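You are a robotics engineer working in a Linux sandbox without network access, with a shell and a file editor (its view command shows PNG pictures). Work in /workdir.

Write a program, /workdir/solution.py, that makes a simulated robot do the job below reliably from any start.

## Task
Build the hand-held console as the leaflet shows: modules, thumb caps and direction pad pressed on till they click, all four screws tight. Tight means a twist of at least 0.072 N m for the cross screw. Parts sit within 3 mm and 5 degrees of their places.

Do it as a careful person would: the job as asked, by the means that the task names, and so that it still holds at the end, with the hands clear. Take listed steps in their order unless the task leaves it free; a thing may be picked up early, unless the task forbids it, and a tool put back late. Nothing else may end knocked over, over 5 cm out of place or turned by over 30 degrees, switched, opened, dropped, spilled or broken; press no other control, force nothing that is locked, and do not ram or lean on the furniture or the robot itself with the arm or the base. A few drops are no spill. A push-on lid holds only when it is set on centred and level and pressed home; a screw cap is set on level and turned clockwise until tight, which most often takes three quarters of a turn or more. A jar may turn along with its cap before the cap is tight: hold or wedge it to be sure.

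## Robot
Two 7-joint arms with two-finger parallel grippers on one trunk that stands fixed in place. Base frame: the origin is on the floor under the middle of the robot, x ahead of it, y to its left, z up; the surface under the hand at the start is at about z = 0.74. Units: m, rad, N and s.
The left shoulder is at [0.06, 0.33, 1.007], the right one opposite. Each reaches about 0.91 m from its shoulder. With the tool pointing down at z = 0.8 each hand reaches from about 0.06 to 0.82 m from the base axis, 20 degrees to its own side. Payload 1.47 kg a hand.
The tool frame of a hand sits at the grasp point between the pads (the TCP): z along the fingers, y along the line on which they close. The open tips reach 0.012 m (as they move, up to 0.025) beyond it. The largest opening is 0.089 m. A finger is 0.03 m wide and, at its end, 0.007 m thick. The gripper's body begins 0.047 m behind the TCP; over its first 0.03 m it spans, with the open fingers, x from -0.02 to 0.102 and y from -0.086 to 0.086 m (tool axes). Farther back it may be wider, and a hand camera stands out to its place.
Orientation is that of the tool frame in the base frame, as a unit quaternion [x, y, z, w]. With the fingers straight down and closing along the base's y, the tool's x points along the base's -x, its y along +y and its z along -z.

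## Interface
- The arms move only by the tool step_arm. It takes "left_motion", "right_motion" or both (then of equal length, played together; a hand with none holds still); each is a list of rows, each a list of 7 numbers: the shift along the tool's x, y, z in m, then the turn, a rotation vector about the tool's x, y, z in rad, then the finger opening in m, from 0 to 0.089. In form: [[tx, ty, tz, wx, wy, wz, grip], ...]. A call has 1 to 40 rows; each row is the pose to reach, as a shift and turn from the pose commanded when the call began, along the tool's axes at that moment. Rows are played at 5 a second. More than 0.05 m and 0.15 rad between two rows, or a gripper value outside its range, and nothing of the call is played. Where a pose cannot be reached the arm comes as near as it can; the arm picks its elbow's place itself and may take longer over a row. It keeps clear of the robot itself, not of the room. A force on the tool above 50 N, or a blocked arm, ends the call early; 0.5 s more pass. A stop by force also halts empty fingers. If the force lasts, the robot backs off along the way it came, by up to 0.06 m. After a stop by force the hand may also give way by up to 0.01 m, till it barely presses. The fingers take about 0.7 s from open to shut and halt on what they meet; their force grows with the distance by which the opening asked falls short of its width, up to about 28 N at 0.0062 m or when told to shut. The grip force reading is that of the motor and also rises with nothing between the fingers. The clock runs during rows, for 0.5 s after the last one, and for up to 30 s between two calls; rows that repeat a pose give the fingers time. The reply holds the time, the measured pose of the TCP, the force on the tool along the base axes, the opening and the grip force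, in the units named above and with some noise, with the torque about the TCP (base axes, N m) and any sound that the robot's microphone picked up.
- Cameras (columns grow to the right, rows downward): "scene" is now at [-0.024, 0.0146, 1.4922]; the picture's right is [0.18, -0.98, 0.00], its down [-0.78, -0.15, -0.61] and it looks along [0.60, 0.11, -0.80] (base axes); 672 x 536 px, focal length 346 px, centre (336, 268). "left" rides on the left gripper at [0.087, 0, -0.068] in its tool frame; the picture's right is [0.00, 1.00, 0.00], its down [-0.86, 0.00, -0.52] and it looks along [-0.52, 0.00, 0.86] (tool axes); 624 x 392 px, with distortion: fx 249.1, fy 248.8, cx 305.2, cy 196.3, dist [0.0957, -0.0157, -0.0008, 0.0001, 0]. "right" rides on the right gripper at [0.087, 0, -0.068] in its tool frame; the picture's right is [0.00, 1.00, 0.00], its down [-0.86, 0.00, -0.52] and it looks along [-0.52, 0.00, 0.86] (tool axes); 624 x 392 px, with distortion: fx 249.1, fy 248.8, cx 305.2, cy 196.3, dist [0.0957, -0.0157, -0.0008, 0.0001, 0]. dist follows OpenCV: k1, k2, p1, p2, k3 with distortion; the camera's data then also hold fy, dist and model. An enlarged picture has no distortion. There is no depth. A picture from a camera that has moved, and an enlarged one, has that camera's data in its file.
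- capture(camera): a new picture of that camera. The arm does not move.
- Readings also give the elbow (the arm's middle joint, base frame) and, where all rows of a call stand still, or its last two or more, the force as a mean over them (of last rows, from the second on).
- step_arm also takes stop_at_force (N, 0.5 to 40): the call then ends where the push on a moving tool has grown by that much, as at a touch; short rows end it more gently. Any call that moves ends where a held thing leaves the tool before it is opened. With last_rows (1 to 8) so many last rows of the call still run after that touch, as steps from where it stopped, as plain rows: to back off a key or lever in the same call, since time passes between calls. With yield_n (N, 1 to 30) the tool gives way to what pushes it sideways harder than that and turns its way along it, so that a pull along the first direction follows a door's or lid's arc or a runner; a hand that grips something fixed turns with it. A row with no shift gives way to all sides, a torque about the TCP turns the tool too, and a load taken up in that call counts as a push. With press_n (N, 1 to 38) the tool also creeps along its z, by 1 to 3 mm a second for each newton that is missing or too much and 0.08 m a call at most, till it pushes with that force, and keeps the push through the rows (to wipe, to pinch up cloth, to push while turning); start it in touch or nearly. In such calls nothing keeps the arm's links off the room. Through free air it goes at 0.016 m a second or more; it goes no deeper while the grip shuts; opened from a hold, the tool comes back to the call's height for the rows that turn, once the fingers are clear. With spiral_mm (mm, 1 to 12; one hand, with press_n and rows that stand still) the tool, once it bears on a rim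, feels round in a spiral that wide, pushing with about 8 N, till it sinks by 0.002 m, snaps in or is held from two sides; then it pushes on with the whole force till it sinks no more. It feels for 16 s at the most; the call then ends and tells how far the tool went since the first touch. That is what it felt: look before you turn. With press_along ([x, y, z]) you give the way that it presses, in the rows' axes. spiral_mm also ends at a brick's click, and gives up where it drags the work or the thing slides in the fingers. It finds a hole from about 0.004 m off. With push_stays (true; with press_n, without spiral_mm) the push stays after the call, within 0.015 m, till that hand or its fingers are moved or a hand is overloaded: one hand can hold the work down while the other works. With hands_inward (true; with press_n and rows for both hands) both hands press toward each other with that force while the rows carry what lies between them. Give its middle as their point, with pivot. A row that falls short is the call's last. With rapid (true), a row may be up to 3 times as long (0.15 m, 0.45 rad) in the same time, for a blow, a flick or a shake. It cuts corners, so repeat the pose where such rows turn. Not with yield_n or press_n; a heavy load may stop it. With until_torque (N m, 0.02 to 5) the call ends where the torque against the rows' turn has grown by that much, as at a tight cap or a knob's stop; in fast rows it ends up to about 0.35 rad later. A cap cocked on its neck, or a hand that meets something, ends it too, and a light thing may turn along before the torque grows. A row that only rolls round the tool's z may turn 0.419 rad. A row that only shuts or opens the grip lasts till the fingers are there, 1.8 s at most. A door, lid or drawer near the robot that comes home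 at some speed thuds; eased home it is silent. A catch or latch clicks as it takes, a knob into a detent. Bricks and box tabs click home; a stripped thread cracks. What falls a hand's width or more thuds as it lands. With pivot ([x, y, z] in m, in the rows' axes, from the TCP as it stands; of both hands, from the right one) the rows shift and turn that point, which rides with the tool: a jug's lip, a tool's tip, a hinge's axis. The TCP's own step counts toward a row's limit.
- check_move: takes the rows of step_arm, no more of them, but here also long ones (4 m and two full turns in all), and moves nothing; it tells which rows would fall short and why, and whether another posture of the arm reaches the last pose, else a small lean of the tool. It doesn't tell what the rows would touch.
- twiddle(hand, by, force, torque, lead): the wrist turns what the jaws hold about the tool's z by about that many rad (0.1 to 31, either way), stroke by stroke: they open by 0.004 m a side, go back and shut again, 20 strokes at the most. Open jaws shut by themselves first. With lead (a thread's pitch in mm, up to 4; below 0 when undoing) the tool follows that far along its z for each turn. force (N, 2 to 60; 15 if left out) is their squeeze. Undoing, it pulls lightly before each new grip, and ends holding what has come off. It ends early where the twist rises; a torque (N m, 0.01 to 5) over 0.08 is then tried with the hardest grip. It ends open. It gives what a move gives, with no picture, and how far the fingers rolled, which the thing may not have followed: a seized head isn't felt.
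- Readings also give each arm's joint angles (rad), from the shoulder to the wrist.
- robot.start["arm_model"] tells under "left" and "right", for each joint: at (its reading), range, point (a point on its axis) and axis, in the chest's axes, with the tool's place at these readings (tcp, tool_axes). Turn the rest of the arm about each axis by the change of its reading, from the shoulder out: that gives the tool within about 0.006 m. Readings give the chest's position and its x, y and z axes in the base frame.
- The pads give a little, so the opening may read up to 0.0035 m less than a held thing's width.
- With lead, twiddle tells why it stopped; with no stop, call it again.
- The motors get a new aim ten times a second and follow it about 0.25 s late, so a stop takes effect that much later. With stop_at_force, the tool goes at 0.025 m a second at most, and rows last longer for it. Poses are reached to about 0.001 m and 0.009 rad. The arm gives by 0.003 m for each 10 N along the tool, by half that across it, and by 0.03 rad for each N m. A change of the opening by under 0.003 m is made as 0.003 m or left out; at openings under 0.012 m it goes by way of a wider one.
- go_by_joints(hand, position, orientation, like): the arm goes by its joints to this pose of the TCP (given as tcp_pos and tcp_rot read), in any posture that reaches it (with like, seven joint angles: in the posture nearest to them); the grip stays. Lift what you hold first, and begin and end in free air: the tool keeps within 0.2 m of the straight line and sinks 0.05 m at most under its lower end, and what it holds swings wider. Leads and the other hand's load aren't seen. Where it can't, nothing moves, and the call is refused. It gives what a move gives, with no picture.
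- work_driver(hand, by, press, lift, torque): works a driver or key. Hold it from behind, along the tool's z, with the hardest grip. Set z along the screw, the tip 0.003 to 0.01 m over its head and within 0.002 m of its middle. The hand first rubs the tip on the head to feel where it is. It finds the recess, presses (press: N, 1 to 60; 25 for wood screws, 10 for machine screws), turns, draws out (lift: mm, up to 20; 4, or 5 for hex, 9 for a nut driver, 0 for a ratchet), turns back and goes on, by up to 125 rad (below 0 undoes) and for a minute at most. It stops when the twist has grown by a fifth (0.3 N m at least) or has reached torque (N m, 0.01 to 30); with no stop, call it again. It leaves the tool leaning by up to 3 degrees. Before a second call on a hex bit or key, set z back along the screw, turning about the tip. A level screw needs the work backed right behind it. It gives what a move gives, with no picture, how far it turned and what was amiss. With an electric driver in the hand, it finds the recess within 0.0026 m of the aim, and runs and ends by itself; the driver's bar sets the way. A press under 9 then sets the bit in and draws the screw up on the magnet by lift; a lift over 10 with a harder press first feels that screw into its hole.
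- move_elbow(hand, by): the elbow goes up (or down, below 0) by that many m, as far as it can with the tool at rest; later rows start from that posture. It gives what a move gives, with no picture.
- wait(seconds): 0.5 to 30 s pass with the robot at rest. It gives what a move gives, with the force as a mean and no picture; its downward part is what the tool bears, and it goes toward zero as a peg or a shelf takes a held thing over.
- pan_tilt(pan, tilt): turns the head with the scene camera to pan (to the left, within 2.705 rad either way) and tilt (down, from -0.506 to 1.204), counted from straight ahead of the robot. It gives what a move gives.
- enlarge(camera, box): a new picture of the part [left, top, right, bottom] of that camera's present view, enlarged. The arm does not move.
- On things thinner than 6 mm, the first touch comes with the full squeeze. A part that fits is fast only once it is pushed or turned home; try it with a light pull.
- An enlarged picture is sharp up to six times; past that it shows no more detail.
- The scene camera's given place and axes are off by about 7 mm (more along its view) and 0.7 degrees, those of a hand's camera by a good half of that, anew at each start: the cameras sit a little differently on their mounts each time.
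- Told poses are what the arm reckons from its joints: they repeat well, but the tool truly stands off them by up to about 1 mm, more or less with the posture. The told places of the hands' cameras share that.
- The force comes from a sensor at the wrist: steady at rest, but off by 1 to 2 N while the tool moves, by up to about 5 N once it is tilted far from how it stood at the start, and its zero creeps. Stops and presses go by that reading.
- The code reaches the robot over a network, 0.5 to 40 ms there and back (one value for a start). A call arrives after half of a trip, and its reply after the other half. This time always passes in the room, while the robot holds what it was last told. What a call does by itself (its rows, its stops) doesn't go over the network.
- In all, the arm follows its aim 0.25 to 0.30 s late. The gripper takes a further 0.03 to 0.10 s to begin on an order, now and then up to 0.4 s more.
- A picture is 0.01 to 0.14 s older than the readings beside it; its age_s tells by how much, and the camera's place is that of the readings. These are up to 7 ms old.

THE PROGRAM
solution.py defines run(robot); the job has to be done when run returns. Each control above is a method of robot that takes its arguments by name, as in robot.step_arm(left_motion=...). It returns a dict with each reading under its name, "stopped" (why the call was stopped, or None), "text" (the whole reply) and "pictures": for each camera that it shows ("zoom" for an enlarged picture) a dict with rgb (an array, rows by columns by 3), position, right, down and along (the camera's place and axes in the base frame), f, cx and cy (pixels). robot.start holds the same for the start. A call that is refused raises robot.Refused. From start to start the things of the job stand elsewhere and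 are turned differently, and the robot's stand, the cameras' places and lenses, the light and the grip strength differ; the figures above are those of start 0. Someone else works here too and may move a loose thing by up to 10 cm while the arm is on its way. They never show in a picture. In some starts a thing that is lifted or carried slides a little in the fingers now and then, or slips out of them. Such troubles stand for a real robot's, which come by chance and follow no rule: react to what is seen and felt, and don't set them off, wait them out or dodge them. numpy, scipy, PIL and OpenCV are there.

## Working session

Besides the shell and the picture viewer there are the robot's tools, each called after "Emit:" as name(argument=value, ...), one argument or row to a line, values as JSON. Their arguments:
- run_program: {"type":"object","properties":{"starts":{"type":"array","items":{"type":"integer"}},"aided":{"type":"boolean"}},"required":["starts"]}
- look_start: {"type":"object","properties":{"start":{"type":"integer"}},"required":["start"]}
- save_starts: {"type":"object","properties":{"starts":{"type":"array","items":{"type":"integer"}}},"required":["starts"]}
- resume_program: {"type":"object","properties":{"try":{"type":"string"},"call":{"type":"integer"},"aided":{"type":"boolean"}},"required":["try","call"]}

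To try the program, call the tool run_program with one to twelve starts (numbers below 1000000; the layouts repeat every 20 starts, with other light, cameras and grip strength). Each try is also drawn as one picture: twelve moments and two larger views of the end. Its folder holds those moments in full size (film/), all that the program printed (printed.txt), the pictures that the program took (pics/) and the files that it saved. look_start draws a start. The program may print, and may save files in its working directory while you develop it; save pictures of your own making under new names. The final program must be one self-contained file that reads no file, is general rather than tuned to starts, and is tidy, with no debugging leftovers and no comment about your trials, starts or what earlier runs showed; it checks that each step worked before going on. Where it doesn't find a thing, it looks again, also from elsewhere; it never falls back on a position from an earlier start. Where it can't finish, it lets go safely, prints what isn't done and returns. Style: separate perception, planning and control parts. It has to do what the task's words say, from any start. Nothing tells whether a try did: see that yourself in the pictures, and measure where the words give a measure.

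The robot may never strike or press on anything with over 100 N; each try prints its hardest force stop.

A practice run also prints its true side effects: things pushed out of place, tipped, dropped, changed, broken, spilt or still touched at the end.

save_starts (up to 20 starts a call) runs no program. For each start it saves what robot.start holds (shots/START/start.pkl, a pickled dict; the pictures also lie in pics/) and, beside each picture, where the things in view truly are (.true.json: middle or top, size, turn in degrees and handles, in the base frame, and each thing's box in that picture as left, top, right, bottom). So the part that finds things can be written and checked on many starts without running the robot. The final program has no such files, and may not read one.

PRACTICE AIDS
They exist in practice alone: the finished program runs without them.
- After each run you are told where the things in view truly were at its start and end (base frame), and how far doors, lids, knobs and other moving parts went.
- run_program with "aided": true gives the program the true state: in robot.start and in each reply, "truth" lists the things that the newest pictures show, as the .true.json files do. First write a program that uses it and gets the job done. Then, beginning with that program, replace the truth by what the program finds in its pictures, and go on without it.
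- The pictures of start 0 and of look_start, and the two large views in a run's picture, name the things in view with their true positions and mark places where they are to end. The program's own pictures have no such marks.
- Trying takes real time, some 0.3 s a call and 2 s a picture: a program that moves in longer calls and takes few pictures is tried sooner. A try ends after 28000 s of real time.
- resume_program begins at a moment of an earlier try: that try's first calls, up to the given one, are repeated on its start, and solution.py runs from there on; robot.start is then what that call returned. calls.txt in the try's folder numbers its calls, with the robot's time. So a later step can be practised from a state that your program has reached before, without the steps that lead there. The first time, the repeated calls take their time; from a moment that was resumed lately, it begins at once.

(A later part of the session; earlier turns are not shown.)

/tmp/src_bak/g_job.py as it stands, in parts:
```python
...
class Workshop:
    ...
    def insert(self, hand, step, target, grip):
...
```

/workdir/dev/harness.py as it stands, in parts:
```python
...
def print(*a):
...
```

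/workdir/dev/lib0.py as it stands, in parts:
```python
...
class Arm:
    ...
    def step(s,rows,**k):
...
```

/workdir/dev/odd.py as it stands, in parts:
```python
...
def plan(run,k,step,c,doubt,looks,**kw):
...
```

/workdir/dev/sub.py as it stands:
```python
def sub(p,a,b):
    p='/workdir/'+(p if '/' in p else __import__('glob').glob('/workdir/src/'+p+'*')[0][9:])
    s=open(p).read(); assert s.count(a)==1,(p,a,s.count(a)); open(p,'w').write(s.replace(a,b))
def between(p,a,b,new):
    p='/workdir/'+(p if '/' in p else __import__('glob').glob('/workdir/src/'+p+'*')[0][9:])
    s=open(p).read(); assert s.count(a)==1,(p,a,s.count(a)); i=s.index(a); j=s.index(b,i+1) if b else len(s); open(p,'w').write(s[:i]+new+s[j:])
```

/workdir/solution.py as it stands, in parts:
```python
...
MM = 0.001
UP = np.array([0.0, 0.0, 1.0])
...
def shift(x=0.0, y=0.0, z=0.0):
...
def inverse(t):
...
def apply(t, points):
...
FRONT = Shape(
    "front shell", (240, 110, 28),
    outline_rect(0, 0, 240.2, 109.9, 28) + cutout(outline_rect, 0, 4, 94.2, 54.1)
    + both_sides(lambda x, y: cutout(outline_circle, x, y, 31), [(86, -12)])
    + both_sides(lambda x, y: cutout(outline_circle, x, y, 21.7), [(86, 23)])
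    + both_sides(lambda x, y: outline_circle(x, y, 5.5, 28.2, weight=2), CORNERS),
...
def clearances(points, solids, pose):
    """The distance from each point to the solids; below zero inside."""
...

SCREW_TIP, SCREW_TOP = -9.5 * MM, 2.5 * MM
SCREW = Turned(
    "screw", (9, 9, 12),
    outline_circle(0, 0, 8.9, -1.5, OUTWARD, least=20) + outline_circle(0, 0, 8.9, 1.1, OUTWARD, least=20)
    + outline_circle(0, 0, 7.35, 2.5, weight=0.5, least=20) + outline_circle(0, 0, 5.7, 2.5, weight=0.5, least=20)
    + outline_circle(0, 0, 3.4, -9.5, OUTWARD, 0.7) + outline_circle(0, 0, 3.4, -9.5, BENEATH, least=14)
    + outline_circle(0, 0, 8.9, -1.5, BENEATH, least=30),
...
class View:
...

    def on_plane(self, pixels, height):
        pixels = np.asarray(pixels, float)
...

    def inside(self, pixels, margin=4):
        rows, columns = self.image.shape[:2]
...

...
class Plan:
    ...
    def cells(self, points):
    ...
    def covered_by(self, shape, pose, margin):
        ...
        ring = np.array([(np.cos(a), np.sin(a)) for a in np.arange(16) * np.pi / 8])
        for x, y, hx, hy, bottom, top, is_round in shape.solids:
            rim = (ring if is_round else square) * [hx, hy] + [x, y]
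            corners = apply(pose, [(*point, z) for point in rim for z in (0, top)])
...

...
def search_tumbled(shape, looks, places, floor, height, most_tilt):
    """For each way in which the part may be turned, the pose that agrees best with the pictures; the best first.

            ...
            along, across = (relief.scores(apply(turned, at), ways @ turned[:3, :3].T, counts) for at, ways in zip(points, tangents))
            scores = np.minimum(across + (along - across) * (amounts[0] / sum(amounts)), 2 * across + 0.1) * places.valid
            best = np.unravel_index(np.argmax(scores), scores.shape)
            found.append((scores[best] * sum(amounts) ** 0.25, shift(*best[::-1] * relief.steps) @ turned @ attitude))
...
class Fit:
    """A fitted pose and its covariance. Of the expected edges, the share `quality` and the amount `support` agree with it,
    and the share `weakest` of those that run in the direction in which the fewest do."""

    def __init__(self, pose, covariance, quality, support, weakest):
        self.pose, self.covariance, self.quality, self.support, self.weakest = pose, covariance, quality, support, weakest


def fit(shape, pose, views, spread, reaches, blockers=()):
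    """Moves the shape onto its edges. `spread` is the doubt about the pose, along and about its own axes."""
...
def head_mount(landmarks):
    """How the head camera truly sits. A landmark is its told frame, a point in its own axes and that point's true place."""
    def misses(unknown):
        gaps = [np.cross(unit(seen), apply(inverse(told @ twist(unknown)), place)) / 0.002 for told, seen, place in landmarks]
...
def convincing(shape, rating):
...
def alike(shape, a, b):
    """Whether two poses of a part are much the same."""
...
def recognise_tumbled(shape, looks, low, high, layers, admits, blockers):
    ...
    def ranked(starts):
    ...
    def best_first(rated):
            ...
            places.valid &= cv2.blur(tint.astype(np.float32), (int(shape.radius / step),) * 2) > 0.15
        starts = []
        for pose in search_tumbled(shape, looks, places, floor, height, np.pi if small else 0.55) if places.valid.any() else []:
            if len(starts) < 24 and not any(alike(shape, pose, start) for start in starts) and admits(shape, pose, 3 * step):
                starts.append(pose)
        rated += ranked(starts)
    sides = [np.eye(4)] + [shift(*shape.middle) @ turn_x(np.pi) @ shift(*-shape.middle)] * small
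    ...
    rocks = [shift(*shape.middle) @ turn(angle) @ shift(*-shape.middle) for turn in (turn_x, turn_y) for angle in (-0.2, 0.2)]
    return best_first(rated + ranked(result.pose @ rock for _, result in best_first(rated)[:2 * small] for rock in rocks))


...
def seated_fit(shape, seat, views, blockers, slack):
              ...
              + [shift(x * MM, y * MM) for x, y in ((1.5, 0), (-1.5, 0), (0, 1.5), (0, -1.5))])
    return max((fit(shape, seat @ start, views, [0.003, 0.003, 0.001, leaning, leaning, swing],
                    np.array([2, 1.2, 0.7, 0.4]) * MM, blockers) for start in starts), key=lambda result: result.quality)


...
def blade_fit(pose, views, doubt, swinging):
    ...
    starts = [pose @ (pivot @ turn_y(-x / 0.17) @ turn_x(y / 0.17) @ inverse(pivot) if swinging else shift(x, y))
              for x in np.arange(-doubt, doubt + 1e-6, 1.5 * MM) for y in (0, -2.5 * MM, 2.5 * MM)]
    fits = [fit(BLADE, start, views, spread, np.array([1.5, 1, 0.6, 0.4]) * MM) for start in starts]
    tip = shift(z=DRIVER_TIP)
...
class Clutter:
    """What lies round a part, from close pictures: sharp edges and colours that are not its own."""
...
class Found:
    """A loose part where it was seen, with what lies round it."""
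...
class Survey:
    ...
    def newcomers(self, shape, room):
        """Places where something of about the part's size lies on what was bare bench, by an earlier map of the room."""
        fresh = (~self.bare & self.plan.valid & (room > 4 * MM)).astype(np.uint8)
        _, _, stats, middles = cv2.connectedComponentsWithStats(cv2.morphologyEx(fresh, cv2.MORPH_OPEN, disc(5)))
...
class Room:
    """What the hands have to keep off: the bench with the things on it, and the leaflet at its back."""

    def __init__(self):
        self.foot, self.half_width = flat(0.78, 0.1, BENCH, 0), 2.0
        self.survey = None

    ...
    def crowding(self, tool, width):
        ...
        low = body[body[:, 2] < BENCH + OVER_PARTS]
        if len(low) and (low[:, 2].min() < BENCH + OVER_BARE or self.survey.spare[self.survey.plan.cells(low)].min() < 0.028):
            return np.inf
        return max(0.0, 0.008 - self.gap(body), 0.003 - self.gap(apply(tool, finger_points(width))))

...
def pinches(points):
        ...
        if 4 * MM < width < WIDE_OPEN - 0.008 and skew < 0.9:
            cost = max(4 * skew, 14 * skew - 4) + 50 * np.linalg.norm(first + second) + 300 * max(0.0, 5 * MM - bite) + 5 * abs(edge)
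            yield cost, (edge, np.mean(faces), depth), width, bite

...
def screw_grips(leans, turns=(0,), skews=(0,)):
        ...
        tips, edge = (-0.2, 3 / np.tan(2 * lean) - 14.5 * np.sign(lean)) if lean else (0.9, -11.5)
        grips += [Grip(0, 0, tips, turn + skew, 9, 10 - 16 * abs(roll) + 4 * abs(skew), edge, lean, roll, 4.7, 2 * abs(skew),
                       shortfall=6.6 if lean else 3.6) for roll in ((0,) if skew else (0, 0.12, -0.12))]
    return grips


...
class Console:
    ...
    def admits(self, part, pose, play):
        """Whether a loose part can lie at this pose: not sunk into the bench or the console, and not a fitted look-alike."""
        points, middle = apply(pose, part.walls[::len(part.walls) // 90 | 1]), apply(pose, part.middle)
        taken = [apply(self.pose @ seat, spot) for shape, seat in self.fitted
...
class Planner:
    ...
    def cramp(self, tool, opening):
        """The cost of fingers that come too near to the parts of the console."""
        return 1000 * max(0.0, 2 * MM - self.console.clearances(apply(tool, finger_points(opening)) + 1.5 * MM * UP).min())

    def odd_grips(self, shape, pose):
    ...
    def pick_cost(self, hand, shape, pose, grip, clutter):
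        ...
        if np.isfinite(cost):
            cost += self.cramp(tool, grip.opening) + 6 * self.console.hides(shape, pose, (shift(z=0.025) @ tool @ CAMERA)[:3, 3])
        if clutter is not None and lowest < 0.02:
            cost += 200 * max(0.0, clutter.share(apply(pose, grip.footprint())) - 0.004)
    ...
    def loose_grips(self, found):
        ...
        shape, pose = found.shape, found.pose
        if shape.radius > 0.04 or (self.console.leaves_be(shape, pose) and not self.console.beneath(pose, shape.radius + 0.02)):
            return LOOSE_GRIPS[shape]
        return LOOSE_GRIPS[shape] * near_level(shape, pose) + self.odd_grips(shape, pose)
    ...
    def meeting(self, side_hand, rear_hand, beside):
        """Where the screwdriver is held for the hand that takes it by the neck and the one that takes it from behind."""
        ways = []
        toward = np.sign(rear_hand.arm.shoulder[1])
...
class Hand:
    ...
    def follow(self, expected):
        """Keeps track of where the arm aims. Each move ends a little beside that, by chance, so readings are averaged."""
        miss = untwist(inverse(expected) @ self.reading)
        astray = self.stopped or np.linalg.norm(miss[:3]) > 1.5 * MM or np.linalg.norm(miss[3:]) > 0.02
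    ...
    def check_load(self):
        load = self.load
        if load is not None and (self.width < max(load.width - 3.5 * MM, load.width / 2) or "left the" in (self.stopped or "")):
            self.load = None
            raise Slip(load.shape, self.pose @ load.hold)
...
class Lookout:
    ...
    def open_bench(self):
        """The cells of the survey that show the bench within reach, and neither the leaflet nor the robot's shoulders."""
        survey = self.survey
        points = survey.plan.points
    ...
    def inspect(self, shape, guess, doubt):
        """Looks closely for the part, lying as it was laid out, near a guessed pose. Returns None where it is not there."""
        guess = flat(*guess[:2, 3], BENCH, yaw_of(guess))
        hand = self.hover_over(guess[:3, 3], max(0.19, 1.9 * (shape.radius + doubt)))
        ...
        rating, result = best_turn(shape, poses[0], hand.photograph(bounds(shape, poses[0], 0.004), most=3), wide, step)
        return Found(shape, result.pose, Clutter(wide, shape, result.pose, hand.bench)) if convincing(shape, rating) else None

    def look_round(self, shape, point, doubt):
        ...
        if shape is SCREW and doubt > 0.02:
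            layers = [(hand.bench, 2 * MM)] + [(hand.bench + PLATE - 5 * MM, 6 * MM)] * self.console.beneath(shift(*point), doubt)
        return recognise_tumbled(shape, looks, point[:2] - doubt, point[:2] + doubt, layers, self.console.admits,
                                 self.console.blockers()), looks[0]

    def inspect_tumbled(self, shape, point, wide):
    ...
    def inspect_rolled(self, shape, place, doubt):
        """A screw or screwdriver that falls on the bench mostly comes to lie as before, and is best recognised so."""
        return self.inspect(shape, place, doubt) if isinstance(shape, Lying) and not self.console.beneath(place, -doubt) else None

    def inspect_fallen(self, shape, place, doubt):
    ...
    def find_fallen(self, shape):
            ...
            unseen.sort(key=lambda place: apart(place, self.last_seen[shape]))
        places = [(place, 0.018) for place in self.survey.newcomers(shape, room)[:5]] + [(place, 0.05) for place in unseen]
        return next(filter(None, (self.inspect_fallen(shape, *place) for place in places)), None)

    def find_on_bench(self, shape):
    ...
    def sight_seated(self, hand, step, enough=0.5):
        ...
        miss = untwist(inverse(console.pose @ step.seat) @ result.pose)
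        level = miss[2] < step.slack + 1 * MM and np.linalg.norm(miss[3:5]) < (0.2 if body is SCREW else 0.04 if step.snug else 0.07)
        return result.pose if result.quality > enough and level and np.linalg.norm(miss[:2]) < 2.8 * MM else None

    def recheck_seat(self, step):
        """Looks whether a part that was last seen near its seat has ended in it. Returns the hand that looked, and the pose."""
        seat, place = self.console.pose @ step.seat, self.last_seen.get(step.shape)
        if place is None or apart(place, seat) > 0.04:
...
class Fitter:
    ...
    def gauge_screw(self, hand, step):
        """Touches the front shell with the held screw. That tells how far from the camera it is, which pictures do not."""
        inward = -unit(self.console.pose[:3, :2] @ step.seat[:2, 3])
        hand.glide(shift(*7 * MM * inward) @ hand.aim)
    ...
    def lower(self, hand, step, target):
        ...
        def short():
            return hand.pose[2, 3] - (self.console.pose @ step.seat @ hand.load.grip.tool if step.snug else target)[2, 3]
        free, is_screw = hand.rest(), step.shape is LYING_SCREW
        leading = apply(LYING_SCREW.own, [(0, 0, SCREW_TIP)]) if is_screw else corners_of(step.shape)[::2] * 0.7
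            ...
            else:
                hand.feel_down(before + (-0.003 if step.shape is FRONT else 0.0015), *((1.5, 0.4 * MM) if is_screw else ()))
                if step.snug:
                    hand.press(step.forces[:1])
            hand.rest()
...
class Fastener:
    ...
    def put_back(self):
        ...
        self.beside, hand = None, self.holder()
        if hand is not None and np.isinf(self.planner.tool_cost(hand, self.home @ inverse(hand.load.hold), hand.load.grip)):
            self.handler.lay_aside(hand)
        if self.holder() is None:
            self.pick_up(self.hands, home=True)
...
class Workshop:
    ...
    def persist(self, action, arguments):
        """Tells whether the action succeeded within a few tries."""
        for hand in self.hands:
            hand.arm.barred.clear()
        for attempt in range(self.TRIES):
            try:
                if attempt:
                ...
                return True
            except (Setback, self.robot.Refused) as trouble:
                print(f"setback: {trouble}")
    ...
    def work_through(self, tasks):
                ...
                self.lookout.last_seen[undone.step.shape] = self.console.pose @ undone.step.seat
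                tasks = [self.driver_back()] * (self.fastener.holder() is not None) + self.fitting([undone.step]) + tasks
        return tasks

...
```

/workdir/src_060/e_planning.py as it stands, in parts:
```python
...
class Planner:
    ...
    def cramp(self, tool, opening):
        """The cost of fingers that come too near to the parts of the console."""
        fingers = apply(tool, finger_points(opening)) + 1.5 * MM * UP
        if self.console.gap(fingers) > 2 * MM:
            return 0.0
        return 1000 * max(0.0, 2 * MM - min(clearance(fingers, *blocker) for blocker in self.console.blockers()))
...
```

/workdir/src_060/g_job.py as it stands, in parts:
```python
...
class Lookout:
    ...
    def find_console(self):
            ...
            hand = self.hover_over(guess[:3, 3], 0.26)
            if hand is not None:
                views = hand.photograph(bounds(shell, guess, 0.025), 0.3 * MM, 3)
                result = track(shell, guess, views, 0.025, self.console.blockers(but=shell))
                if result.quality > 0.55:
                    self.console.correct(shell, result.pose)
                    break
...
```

```bash
cd /workdir; python3 - <<'E'
exec(open('dev/sub.py').read())
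# c_vision
sub('c_','''            scores = np.minimum(across + (along - across) * (amounts[0] / sum(amounts)), 2 * across + 0.1) * places.valid
''','''            mean = across + (along - across) * (amounts[0] / sum(amounts))
            scores = np.minimum(mean, 2 * across + 0.1) * places.valid
''')
sub('c_','''    """A fitted pose and its covariance. Of the expected edges, the share `quality` and the amount `support` agree with it,
    and the share `weakest` of those that run in the direction in which the fewest do."""
''','''    """A fitted pose and its covariance.

    Of the expected edges, the share `quality` and the amount `support` agree with it, and the share `weakest`
    of those that run in the direction in which the fewest do.
    """
''')
sub('c_','''        self.pose, self.covariance, self.quality, self.support, self.weakest = pose, covariance, quality, support, weakest
''','''        self.pose, self.covariance = pose, covariance
        self.quality, self.support, self.weakest = quality, support, weakest
''')
sub('c_','''    """How the head camera truly sits. A landmark is its told frame, a point in its own axes and that point's true place."""
''','''    """How the head camera truly sits. A landmark is its told frame, a point in its axes and that point's place."""
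''')
# d_survey
sub('d_','''        starts = []
        for pose in search_tumbled(shape, looks, places, floor, height, np.pi if small else 0.55) if places.valid.any() else []:
            if len(starts) < 24 and not any(alike(shape, pose, start) for start in starts) and admits(shape, pose, 3 * step):
                starts.append(pose)
''','''        if not places.valid.any():
            continue
        starts = []
        for pose in search_tumbled(shape, looks, places, floor, height, np.pi if small else 0.55):
            if len(starts) == 24:
                break
            if not any(alike(shape, pose, start) for start in starts) and admits(shape, pose, 3 * step):
                starts.append(pose)
''')
sub('d_','''    return best_first(rated + ranked(result.pose @ rock for _, result in best_first(rated)[:2 * small] for rock in rocks))
''','''    rated += ranked(result.pose @ rock for _, result in best_first(rated)[:2 * small] for rock in rocks)
    return best_first(rated)
''')
sub('d_','''    return max((fit(shape, seat @ start, views, [0.003, 0.003, 0.001, leaning, leaning, swing],
                    np.array([2, 1.2, 0.7, 0.4]) * MM, blockers) for start in starts), key=lambda result: result.quality)
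''','''    spread, reaches = [0.003, 0.003, 0.001, leaning, leaning, swing], np.array([2, 1.2, 0.7, 0.4]) * MM
    return max((fit(shape, seat @ start, views, spread, reaches, blockers) for start in starts),
               key=lambda result: result.quality)
''')
sub('d_','''        """Places where something of about the part's size lies on what was bare bench, by an earlier map of the room."""
''','''        """Places where something of about the part's size lies on what an earlier map shows as bare bench."""
''')
# e_planning
sub('e_','''        if len(low) and (low[:, 2].min() < BENCH + OVER_BARE or self.survey.spare[self.survey.plan.cells(low)].min() < 0.028):
''','''        if len(low) and (low[:, 2].min() < BENCH + OVER_BARE
                         or self.survey.spare[self.survey.plan.cells(low)].min() < 0.028):
''')
sub('e_','''            cost = max(4 * skew, 14 * skew - 4) + 50 * np.linalg.norm(first + second) + 300 * max(0.0, 5 * MM - bite) + 5 * abs(edge)
''','''            cost = (max(4 * skew, 14 * skew - 4) + 50 * np.linalg.norm(first + second)
                    + 300 * max(0.0, 5 * MM - bite) + 5 * abs(edge))
''')
sub('e_','''        grips += [Grip(0, 0, tips, turn + skew, 9, 10 - 16 * abs(roll) + 4 * abs(skew), edge, lean, roll, 4.7, 2 * abs(skew),
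                       shortfall=6.6 if lean else 3.6) for roll in ((0,) if skew else (0, 0.12, -0.12))]
''','''        grips += [Grip(0, 0, tips, turn + skew, 9, 10 - 16 * abs(roll) + 4 * abs(skew), edge, lean, roll,
                       axle=4.7, risk=2 * abs(skew), shortfall=6.6 if lean else 3.6)
                  for roll in ((0,) if skew else (0, 0.12, -0.12))]
''')
sub('e_','''        """Whether a loose part can lie at this pose: not sunk into the bench or the console, and not a fitted look-alike."""
''','''        """Whether a loose part can lie at this pose: not sunk into anything, and not a fitted look-alike."""
''')
sub('e_','''        return 1000 * max(0.0, 2 * MM - self.console.clearances(apply(tool, finger_points(opening)) + 1.5 * MM * UP).min())
''','''        fingers = apply(tool, finger_points(opening)) + 1.5 * MM * UP
        return 1000 * max(0.0, 2 * MM - self.console.clearances(fingers).min())
''')
sub('e_','''            cost += self.cramp(tool, grip.opening) + 6 * self.console.hides(shape, pose, (shift(z=0.025) @ tool @ CAMERA)[:3, 3])
''','''            eye = (shift(z=0.025) @ tool @ CAMERA)[:3, 3]
            cost += self.cramp(tool, grip.opening) + 6 * self.console.hides(shape, pose, eye)
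''')
sub('e_','''        if shape.radius > 0.04 or (self.console.leaves_be(shape, pose) and not self.console.beneath(pose, shape.radius + 0.02)):
''','''        lies_free = self.console.leaves_be(shape, pose) and not self.console.beneath(pose, shape.radius + 0.02)
        if shape.radius > 0.04 or lies_free:
''')
sub('e_','''        """Where the screwdriver is held for the hand that takes it by the neck and the one that takes it from behind."""
''','''        """Where the screwdriver is passed between the hand at its neck and the one behind it."""
''')
# f_control
sub('f_','''        """Keeps track of where the arm aims. Each move ends a little beside that, by chance, so readings are averaged."""
''','''        """Keeps track of where the arm aims. Each move ends a little beside that, so readings are averaged."""
''')
sub('f_','''        load = self.load
        if load is not None and (self.width < max(load.width - 3.5 * MM, load.width / 2) or "left the" in (self.stopped or "")):
''','''        load, gone = self.load, "left the" in (self.stopped or "")
        if load is not None and (gone or self.width < max(load.width - 3.5 * MM, load.width / 2)):
''')
# g_job
sub('g_','''        """The cells of the survey that show the bench within reach, and neither the leaflet nor the robot's shoulders."""
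''','''        """The cells of the survey that show the bench within reach, and neither the leaflet nor a shoulder."""
''')
sub('g_','''        """Looks closely for the part, lying as it was laid out, near a guessed pose. Returns None where it is not there."""
''','''        """Looks closely for the part, lying as it was laid out, near a guessed pose. Returns it, or else None."""
''')
sub('g_','''        return Found(shape, result.pose, Clutter(wide, shape, result.pose, hand.bench)) if convincing(shape, rating) else None
''','''        if not convincing(shape, rating):
            return None
        return Found(shape, result.pose, Clutter(wide, shape, result.pose, hand.bench))
''')
sub('g_','''            layers = [(hand.bench, 2 * MM)] + [(hand.bench + PLATE - 5 * MM, 6 * MM)] * self.console.beneath(shift(*point), doubt)
''','''            layers = [(hand.bench, 2 * MM)]
            if self.console.beneath(shift(*point), doubt):
                layers.append((hand.bench + PLATE - 5 * MM, 6 * MM))
''')
sub('g_','''        return self.inspect(shape, place, doubt) if isinstance(shape, Lying) and not self.console.beneath(place, -doubt) else None
''','''        rolls = isinstance(shape, Lying) and not self.console.beneath(place, -doubt)
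        return self.inspect(shape, place, doubt) if rolls else None
''')
sub('g_','''                             2.5 * MM,
                             yaw_of''','''                             2.5 * MM, yaw_of''')
sub('g_','''        places = [(place, 0.018) for place in self.survey.newcomers(shape, room)[:5]] + [(place, 0.05) for place in unseen]
''','''        places = [(place, 0.018) for place in self.survey.newcomers(shape, room)[:5]]
        places += [(place, 0.05) for place in unseen]
''')
sub('g_','''        level = miss[2] < step.slack + 1 * MM and np.linalg.norm(miss[3:5]) < (0.2 if body is SCREW else 0.04 if step.snug else 0.07)
''','''        most_tilt = 0.2 if body is SCREW else 0.04 if step.snug else 0.07
        level = miss[2] < step.slack + 1 * MM and np.linalg.norm(miss[3:5]) < most_tilt
''')
sub('g_','''        """Looks whether a part that was last seen near its seat has ended in it. Returns the hand that looked, and the pose."""
''','''        """Looks whether a part last seen near its seat has ended in it. Returns the hand that looked, and the pose."""
''')
sub('g_','''        """Touches the front shell with the held screw. That tells how far from the camera it is, which pictures do not."""
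''','''        """Touches the front shell with the held screw, which tells how far from the camera the screw is."""
''')
sub('g_','''            return hand.pose[2, 3] - (self.console.pose @ step.seat @ hand.load.grip.tool if step.snug else target)[2, 3]
''','''            home = self.console.pose @ step.seat @ hand.load.grip.tool if step.snug else target
            return hand.pose[2, 3] - home[2, 3]
''')
sub('g_','''                hand.feel_down(before + (-0.003 if step.shape is FRONT else 0.0015),
                               *((1.5, 0.4 * MM) if is_screw else ()))
''','''                gently = {"force": 1.5, "pace": 0.4 * MM} if is_screw else {}
                hand.feel_down(before + (-0.003 if step.shape is FRONT else 0.0015), **gently)
''')
sub('g_','''        if hand is not None and np.isinf(self.planner.tool_cost(hand, self.home @ inverse(hand.load.hold), hand.load.grip)):
            self.handler.lay_aside(hand)
''','''        if hand is not None:
            tool = self.home @ inverse(hand.load.hold)
            if np.isinf(self.planner.tool_cost(hand, tool, hand.load.grip)):
                self.handler.lay_aside(hand)
''')
sub('g_','''                tasks = [self.driver_back()] * (self.fastener.holder() is not None) + self.fitting([undone.step]) + tasks
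''','''                tasks = self.fitting([undone.step]) + tasks
                if self.fastener.holder() is not None:
                    tasks.insert(0, self.driver_back())
''')
sub('g_','''        """Tells whether the action succeeded within a few tries."""
''','''        """Tells whether the action succeeded within a few tries.

        A picture that shows too little can make a fit break down with a ValueError; that is a setback like any other.
        """
''')
sub('g_','except (Setback, self.robot.Refused) as trouble:','except (Setback, self.robot.Refused, ValueError) as trouble:')
E
./mk; awk 'length>120 {print FILENAME":"FNR": "$0}' src/*.py
cat > dev/lint.py <<'E'
import ast,re,collections
t=open('/workdir/solution.py').read(); tree=ast.parse(t)
loads=collections.Counter()
for n in ast.walk(tree):
    if isinstance(n,ast.Name) and isinstance(n.ctx,ast.Load): loads[n.id]+=1
    if isinstance(n,ast.Attribute) and isinstance(n.ctx,ast.Load): loads[n.attr]+=1
for n in ast.walk(tree):
    if isinstance(n,(ast.FunctionDef,ast.ClassDef)) and not loads[n.name] and not n.name.startswith('__'): print('unused def',n.name,n.lineno)
    if isinstance(n,ast.Attribute) and isinstance(n.ctx,ast.Store) and not loads[n.attr]: print('unused attr',n.attr,n.lineno)
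    if isinstance(n,(ast.Import,ast.ImportFrom)):
        for a in n.names:
            if not loads[a.asname or a.name]: print('unused import',a.name)
for n in tree.body:
    if isinstance(n,ast.Assign):
        for m in ast.walk(n):
            if isinstance(m,ast.Name) and isinstance(m.ctx,ast.Store) and not loads[m.id]: print('unused global',m.id,m.lineno)
import builtins
glob=set(dir(builtins))|{m.id for n in tree.body if isinstance(n,ast.Assign) for m in ast.walk(n) if isinstance(m,ast.Name) and isinstance(m.ctx,ast.Store)}|{n.name for n in tree.body if isinstance(n,(ast.FunctionDef,ast.ClassDef))}|{a.asname or a.name for n in tree.body if isinstance(n,(ast.Import,ast.ImportFrom)) for a in n.names}
def fns(body):
    for n in body:
        if isinstance(n,ast.FunctionDef): yield n
        if isinstance(n,ast.ClassDef): yield from fns(n.body)
for f in fns(tree.body):
    st={m.id for m in ast.walk(f) if isinstance(m,ast.Name) and isinstance(m.ctx,ast.Store)}|{m.arg for m in ast.walk(f) if isinstance(m,ast.arg)}|{m.name for m in ast.walk(f) if isinstance(m,(ast.FunctionDef,ast.ExceptHandler)) and m is not f}
    ld={m.id for m in ast.walk(f) if isinstance(m,ast.Name) and isinstance(m.ctx,ast.Load)}
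    for v in st-ld-{'_','self',None}: print('unused local',f.name,v,f.lineno)
    for v in ld-st-glob: print('UNDEFINED',f.name,v,f.lineno)
E
python3 dev/lint.py; grep -n "#" solution.py | cut -c1-150; diff -r src_078 src | grep -c '^>'
```

```text
unused def run 3040
unused def on_plane 461
unused global SCREW_TOP 395
unused local covered_by bottom 520
14:# ======================================================================== geometry
102:# ======================================================================== part models
103:# A part's frame has its origin in the middle of its underside. In the finished console x points to
104:# the player's right and y away from the player.
106:# An edge shows always, where its outside or its inside faces the camera, from low down on, or only from beneath.
421:# ======================================================================== perception: pictures and edges
754:# ======================================================================== perception: finding things
1190:# ======================================================================== planning: arms and grips
1496:# ======================================================================== planning: the steps of the leaflet
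1819:# ======================================================================== control
2175:# ======================================================================== the job: looking
2539:# ======================================================================== the job: handling
2923:# ======================================================================== the job: the order of work
141
```

```bash
cd /workdir; python3 - <<'E'
exec(open('dev/sub.py').read())
between('c_','    def on_plane(self, pixels, height):','    def inside(self','')
sub('b_','SCREW_TIP, SCREW_TOP = -9.5 * MM, 2.5 * MM','SCREW_TIP = -9.5 * MM')
sub('c_','''        for x, y, hx, hy, bottom, top, is_round in shape.solids:
            rim =''','''        for x, y, hx, hy, _, top, is_round in shape.solids:
            rim =''')
import glob,re
fs=sorted(glob.glob('src/*.py'))
for k,f in enumerate(fs):
    t=open(f).read().strip('\n')+'\n'
    t=re.sub(r'\n+(# =====)',r'\n\n\n\1',t)
    open(f,'w').write(('\n\n' if k else '')+t)
E
./mk; python3 dev/lint.py; grep -n -B3 -A3 "^# ====" solution.py | cut -c1-110 | head -100; grep -n "on_plane\|SCREW_TOP" dev/*.py | head; wc solution.py
```

```text
unused def run 3038
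12-from scipy.spatial.transform import Rotation
13-
14-
15:# ======================================================================== geometry
16-
17-MM = 0.001
18-UP = np.array([0.0, 0.0, 1.0])
--
100-    return float(np.linalg.norm(a[:2, 3] - b[:2, 3]))
101-
102-
103:# ======================================================================== part models
104-# A part's frame has its origin in the middle of its underside. In the finished console x points to
105-# the player's right and y away from the player.
106-
--
420-                     [box(-52, 0, 100, 6, 0, 14), box(50, 0, 104, 32, 0, 31)], "yellow")
421-
422-
423:# ======================================================================== perception: pictures and edges
424-
425-FEWEST_EDGES = 20
426-COMPASS = np.arange(12) * np.pi / 12
--
748-    return twist(least_squares(misses, np.zeros(6), x_scale=0.001).x)
749-
750-
751:# ======================================================================== perception: finding things
752-
753-BENCH_LOW, BENCH_HIGH = (0.18, -0.56), (0.98, 0.74)
754-STEEL_CLARITY = 0.7
--
1183-        return sorted(kept, key=lambda entry: -entry[0])
1184-
1185-
1186:# ======================================================================== planning: arms and grips
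1187-
1188-DOWN = np.diag([1.0, -1.0, -1.0, 1.0])
1189-CAMERA_LEAN = np.arctan2(0.5175, 0.8557)
--
1490-    return best[1]
1491-
1492-
1493:# ======================================================================== planning: the steps of the lea
1494-
1495-QUARTER = np.pi / 2
1496-LEANS = (0, 0.3, -0.3, 0.6, -0.6)
--
1813-        return cheapest(ways).goal
1814-
1815-
1816:# ======================================================================== control
1817-
1818-STROKE, MOST_STROKES = 1.5 * np.pi, 12
1819-RUNNING_FORCE, DRIVING_FORCE = 3.5, 7
--
2170-        self.shape, self.hold, self.width, self.grip, self.source = shape, hold, width, grip, source
2171-
2172-
2173:# ======================================================================== the job: looking
2174-
2175-class Lookout:
2176-    """Moves the cameras to where they are needed, and keeps what they have shown."""
--
2534-        hand.load.hold = inverse(hand.pose) @ result.pose @ inverse(LYING_DRIVER.own)
2535-
2536-
2537:# ======================================================================== the job: handling
2538-
2539-class Handler:
2540-    """Takes things up, lays them down and passes the screwdriver from hand to hand."""
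--
2918-            raise Setback("the screwdriver does not lie in its place")
2919-
2920-
2921:# ======================================================================== the job: the order of work
2922-
2923-class Workshop:
2924-    """Builds the console step by step, and takes stock and tries again after a setback."""
dev/t2.py:13:    a,b=v.on_plane([[31,28],[649,79]],z);print(z,a*1e3,b*1e3,np.linalg.norm(a-b))
dev/t2.py:14:print(v.on_plane([[590,520]],.74)*1e3)
  3042  19504 157973 solution.py
```

```bash
cd /workdir; diff -r src_078 src | grep '^[<>]' | grep -v '"""' | cut -c1-150 | sed -n 60,260p
```

```text
>             if len(starts) == 24:
>                 break
>             if not any(alike(shape, pose, start) for start in starts) and admits(shape, pose, 3 * step):
<     rocks = [shift(*shape.middle) @ turn(angle) @ shift(*-shape.middle) for turn in (turn_x, turn_y) for angle in (-0.2, 0.2)]
<     return best_first(rated + ranked(result.pose @ rock for _, result in best_first(rated)[:2 * small] for rock in rocks))
>     rocks = [shift(*shape.middle) @ turn(angle) @ shift(*-shape.middle)
>              for turn in (turn_x, turn_y) for angle in (-0.2, 0.2)]
>     rated += ranked(result.pose @ rock for _, result in best_first(rated)[:2 * small] for rock in rocks)
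>     return best_first(rated)
<              for entry in search(shape, views, pose[:2, 3] - doubt, pose[:2, 3] + doubt, pose[2, 3] + rise, step, yaws, 2)]
>              for entry in search(shape, views, pose[:2, 3] - doubt, pose[:2, 3] + doubt, pose[2, 3] + rise,
>                                  step, yaws, 2)]
<     return max((fit(shape, seat @ start, views, [0.003, 0.003, 0.001, leaning, leaning, swing],
<                     np.array([2, 1.2, 0.7, 0.4]) * MM, blockers) for start in starts), key=lambda result: result.quality)
>     spread, reaches = [0.003, 0.003, 0.001, leaning, leaning, swing], np.array([2, 1.2, 0.7, 0.4]) * MM
>     return max((fit(shape, seat @ start, views, spread, reaches, blockers) for start in starts),
>                key=lambda result: result.quality)
<                 np.array([(x, y, self.height) for x in np.linspace(low[0], high[0], 3) + [-shape.radius, 0, shape.radius]
>                 np.array([(x, y, self.height)
>                           for x in np.linspace(low[0], high[0], 3) + [-shape.radius, 0, shape.radius]
< 
<     ends = [(x, y, 0.0 if abs(x) < 0.014 else -0.002) for x in np.linspace(-0.015, 0.015, 11) for y in (0, 0.0035, 0.007)]
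>     ends = [(x, y, 0.0 if abs(x) < 0.014 else -0.002)
>             for x in np.linspace(-0.015, 0.015, 11) for y in (0, 0.0035, 0.007)]
<             miss = np.r_[pose[:3, 3] - tool[:3, 3], 0.3 * Rotation.from_matrix(pose[:3, :3] @ tool[:3, :3].T).as_rotvec(),
>             miss = np.r_[pose[:3, 3] - tool[:3, 3],
>                          0.3 * Rotation.from_matrix(pose[:3, :3] @ tool[:3, :3].T).as_rotvec(),
<         if len(low) and (low[:, 2].min() < BENCH + OVER_BARE or self.survey.spare[self.survey.plan.cells(low)].min() < 0.028):
>         if len(low) and (low[:, 2].min() < BENCH + OVER_BARE
>                          or self.survey.spare[self.survey.plan.cells(low)].min() < 0.028):
<         part, fingers, body = ((points @ ups).min(axis=0) for points in (apply(hold, shape.hull), finger_points(opening), BODY))
>         part, fingers, body = ((points @ ups).min(axis=0)
>                                for points in (apply(hold, shape.hull), finger_points(opening), BODY))
<     lines += [unit([*unit(line[:2]), np.sign(line[2]) * max(0.15, abs(line[2]) - 0.3)]) for line in lines if abs(line[2]) > 0.25]
>     lines += [unit([*unit(line[:2]), np.sign(line[2]) * max(0.15, abs(line[2]) - 0.3)])
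>               for line in lines if abs(line[2]) > 0.25]
<     for line, lean in itertools.product(lines + [-line for line in lines], (-0.52, -0.42, -0.2, 0, 0.3, 0.6, 0.88, 1.0, 1.07)):
>     for line, lean in itertools.product(lines + [-line for line in lines],
>                                         (-0.52, -0.42, -0.2, 0, 0.3, 0.6, 0.88, 1.0, 1.07)):
<             cost = max(4 * skew, 14 * skew - 4) + 50 * np.linalg.norm(first + second) + 300 * max(0.0, 5 * MM - bite) + 5 * abs(edge)
>             cost = (max(4 * skew, 14 * skew - 4) + 50 * np.linalg.norm(first + second)
>                     + 300 * max(0.0, 5 * MM - bite) + 5 * abs(edge))
> 
<         grips += [Grip(0, 0, tips, turn + skew, 9, 10 - 16 * abs(roll) + 4 * abs(skew), edge, lean, roll, 4.7, 2 * abs(skew),
<                        shortfall=6.6 if lean else 3.6) for roll in ((0,) if skew else (0, 0.12, -0.12))]
>         grips += [Grip(0, 0, tips, turn + skew, 9, 10 - 16 * abs(roll) + 4 * abs(skew), edge, lean, roll,
>                        axle=4.7, risk=2 * abs(skew), shortfall=6.6 if lean else 3.6)
>                   for roll in ((0,) if skew else (0, 0.12, -0.12))]
<                 for x in (-22, -45) for yaw in (0, np.pi) for roll in ROLLS for lean in (0, 0.3, -0.3) if not (lean and roll)]
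>                 for x in (-22, -45) for yaw in (0, np.pi) for roll in ROLLS
>                 for lean in (0, 0.3, -0.3) if not (lean and roll)]
<         return np.min([np.full(len(points), 0.01)] + [clearances(points, *blocker) for blocker in self.blockers()], axis=0)
>         return np.min([np.full(len(points), 0.01)]
>                       + [clearances(points, *blocker) for blocker in self.blockers()], axis=0)
<         return (all(np.linalg.norm(spot - middle) > 0.008 for spot in taken) and points[:, 2].min() > BENCH - 3 * MM - play
>         return (all(np.linalg.norm(spot - middle) > 0.008 for spot in taken)
>                 and points[:, 2].min() > BENCH - 3 * MM - play
<         return 1000 * max(0.0, 2 * MM - self.console.clearances(apply(tool, finger_points(opening)) + 1.5 * MM * UP).min())
>         fingers = apply(tool, finger_points(opening)) + 1.5 * MM * UP
>         return 1000 * max(0.0, 2 * MM - self.console.clearances(fingers).min())
<             cost += self.cramp(tool, grip.opening) + 6 * self.console.hides(shape, pose, (shift(z=0.025) @ tool @ CAMERA)[:3, 3])
>             eye = (shift(z=0.025) @ tool @ CAMERA)[:3, 3]
>             cost += self.cramp(tool, grip.opening) + 6 * self.console.hides(shape, pose, eye)
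<         tried = [apart(tool, failed) < 0.015 and abs(tool[:3, 1] @ failed[:3, 1]) > 0.9 for failed in self.failed_grasps]
>         tried = [apart(tool, failed) < 0.015 and abs(tool[:3, 1] @ failed[:3, 1]) > 0.9
>                  for failed in self.failed_grasps]
<             here = cheapest(Way(self.pick_cost(hand, found.shape, pose, grip, found.clutter), start=pose) for pose in starts)
>             here = cheapest(Way(self.pick_cost(hand, found.shape, pose, grip, found.clutter), start=pose)
>                             for pose in starts)
<         if shape.radius > 0.04 or (self.console.leaves_be(shape, pose) and not self.console.beneath(pose, shape.radius + 0.02)):
>         lies_free = self.console.leaves_be(shape, pose) and not self.console.beneath(pose, shape.radius + 0.02)
>         if shape.radius > 0.04 or lies_free:
<         return self.choose(found, [goal for goal in goals if np.isfinite(goal[0])], self.loose_grips(found), self.bench_cost)
>         return self.choose(found, [goal for goal in goals if np.isfinite(goal[0])], self.loose_grips(found),
>                            self.bench_cost)
<         for x, y, turn, rise, spin in itertools.product((0.4, 0.48), (-0.07, 0, 0.07), (0, 0.4, -0.4), (0.7, 1.0), (0, 0.5, -0.5)):
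>         for x, y, turn, rise, spin in itertools.product((0.4, 0.48), (-0.07, 0, 0.07), (0, 0.4, -0.4),
>                                                         (0.7, 1.0), (0, 0.5, -0.5)):
<         load = self.load
<         if load is not None and (self.width < max(load.width - 3.5 * MM, load.width / 2) or "left the" in (self.stopped or "")):
>         load, gone = self.load, "left the" in (self.stopped or "")
>         if load is not None and (gone or self.width < max(load.width - 3.5 * MM, load.width / 2)):
<         print("tug", pull)
<                 print("twists", np.array(twists) * 1e3)
> 
<         rated = [(rating * 0.4 ** sum(kind is shape and apart(pose, place) < 0.015 for kind, place in self.refuted), pose)
>         rated = [(rating * 0.4 ** sum(kind is shape and apart(pose, place) < 0.015
>                                       for kind, place in self.refuted), pose)
<         return Found(shape, result.pose, Clutter(wide, shape, result.pose, hand.bench)) if convincing(shape, rating) else None
>         if not convincing(shape, rating):
>             return None
>         return Found(shape, result.pose, Clutter(wide, shape, result.pose, hand.bench))
<             asides = [shift(x, side * y) for x, y in ((-0.03, 0.055), (0.03, 0.055), (0, 0.03), (side * 0.04, 0), (0, 0))]
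>             asides = [shift(x, side * y)
>                       for x, y in ((-0.03, 0.055), (0.03, 0.055), (0, 0.03), (side * 0.04, 0), (0, 0))]
<             layers = [(hand.bench, 2 * MM)] + [(hand.bench + PLATE - 5 * MM, 6 * MM)] * self.console.beneath(shift(*point), doubt)
>             layers = [(hand.bench, 2 * MM)]
>             if self.console.beneath(shift(*point), doubt):
>                 layers.append((hand.bench + PLATE - 5 * MM, 6 * MM))
<         return self.inspect(shape, place, doubt) if isinstance(shape, Lying) and not self.console.beneath(place, -doubt) else None
>         rolls = isinstance(shape, Lying) and not self.console.beneath(place, -doubt)
>         return self.inspect(shape, place, doubt) if rolls else None
<             guesses = search(shell, self.survey.views, before[:2, 3] - 0.13, before[:2, 3] + 0.13, before[2, 3], 2.5 * MM,
<                              yaw_of(before) + np.arange(-1.5, 1.5, 0.02), 2)
>             guesses = search(shell, self.survey.views, before[:2, 3] - 0.13, before[:2, 3] + 0.13, before[2, 3],
>                              2.5 * MM, yaw_of(before) + np.arange(-1.5, 1.5, 0.02), 2)
<         places = [(place, 0.018) for place in self.survey.newcomers(shape, room)[:5]] + [(place, 0.05) for place in unseen]
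>         places = [(place, 0.018) for place in self.survey.newcomers(shape, room)[:5]]
>         places += [(place, 0.05) for place in unseen]
<     def sight_offered(self, hand, giver, driver, from_behind):
>     def sight_offered(self, hand, giver, driver, from_behind, sure):
> 
>         Unless it has to be `sure`, a poor look is let pass.
<         if result.quality < 0.45:
>         if result.quality < 0.45 and sure:
<         return result.pose
>         return driver if result.quality < 0.45 else result.pose
<             result = max(first, settle_fit(guide, first.pose, views, 2.5 * MM, blockers=blockers), key=lambda r: r.quality)
>             result = max(first, settle_fit(guide, first.pose, views, 2.5 * MM, blockers=blockers),
>                          key=lambda r: r.quality)
<         print("seated", body.name, miss * 1e3, round(result.quality, 2))
<         level = miss[2] < step.slack + 1 * MM and np.linalg.norm(miss[3:5]) < (0.2 if body is SCREW else 0.04 if step.snug else 0.07)
>         most_tilt = 0.2 if body is SCREW else 0.04 if step.snug else 0.07
>         level = miss[2] < step.slack + 1 * MM and np.linalg.norm(miss[3:5]) < most_tilt
<             for back in (0.1, 0.06):
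>             for back, sure in ((0.1, False), (0.06, True)):
<                 driver = self.lookout.sight_offered(taker, giver, driver, from_behind=tool is FROM_BEHIND)
>                 driver = self.lookout.sight_offered(taker, giver, driver, tool is FROM_BEHIND, sure)
<         print("gauge", error * 1e3)
<             return hand.pose[2, 3] - (self.console.pose @ step.seat @ hand.load.grip.tool if step.snug else target)[2, 3]
>             home = self.console.pose @ step.seat @ hand.load.grip.tool if step.snug else target
>             return hand.pose[2, 3] - home[2, 3]
<                 hand.feel_down(before + (-0.003 if step.shape is FRONT else 0.0015), *((1.5, 0.4 * MM) if is_screw else ()))
>                 gently = {"force": 1.5, "pace": 0.4 * MM} if is_screw else {}
>                 hand.feel_down(before + (-0.003 if step.shape is FRONT else 0.0015), **gently)
<             print("short by", round(1e3 * short(), 2))
<         print("crown", miss * 1e3)
<             way = planner.choose(found, [(0, self.home if home else levelled(found.pose))], BY_THE_NECK, planner.bench_cost, hands)
>             way = planner.choose(found, [(0, self.home if home else levelled(found.pose))], BY_THE_NECK,
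>                                  planner.bench_cost, hands)
<         print("head at", round(height(hand.pose) * 1e3, 1))
<         print("driven", tight, round(height(driven) * 1e3, 1), tip_of(hand.load) * 1e3)
<             print("driven anew", round(height(driven) * 1e3, 1), tip_of(hand.load) * 1e3)
<         if hand is not None and np.isinf(self.planner.tool_cost(hand, self.home @ inverse(hand.load.hold), hand.load.grip)):
<             self.handler.lay_aside(hand)
>         if hand is not None:
>             tool = self.home @ inverse(hand.load.hold)
>             if np.isinf(self.planner.tool_cost(hand, tool, hand.load.grip)):
>                 self.handler.lay_aside(hand)
> 
>         A picture that shows too little can make a fit break down with a ValueError; that is a setback like any other.
<             except (Setback, self.robot.Refused) as trouble:
>             except (Setback, self.robot.Refused, ValueError) as trouble:
<                 tasks = [self.driver_back()] * (self.fastener.holder() is not None) + self.fitting([undone.step]) + tasks
>                 tasks = self.fitting([undone.step]) + tasks
>                 if self.fastener.holder() is not None:
>                     tasks.insert(0, self.driver_back())
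```

```bash
cd /workdir; python3 - <<'E'
exec(open('dev/sub.py').read())
sub('e_','''    """What the hands have to keep off: the bench with the things on it, and the leaflet at its back."""
''','''    """What the hands have to keep off: the bench with the things on it, and the leaflet at its back.

    Until the leaflet has been seen, they keep off the back of the bench along its whole length.
    """
''')
E
./mk; python3 dev/lint.py; rm -rf src_079pre; cp -r src src_079; cp solution.py dev/final_079.py; python3 -c "import solution; print(solution.run)"
```

```text
unused def run 3041
<function run at 0x7fc2c576ae80>
```

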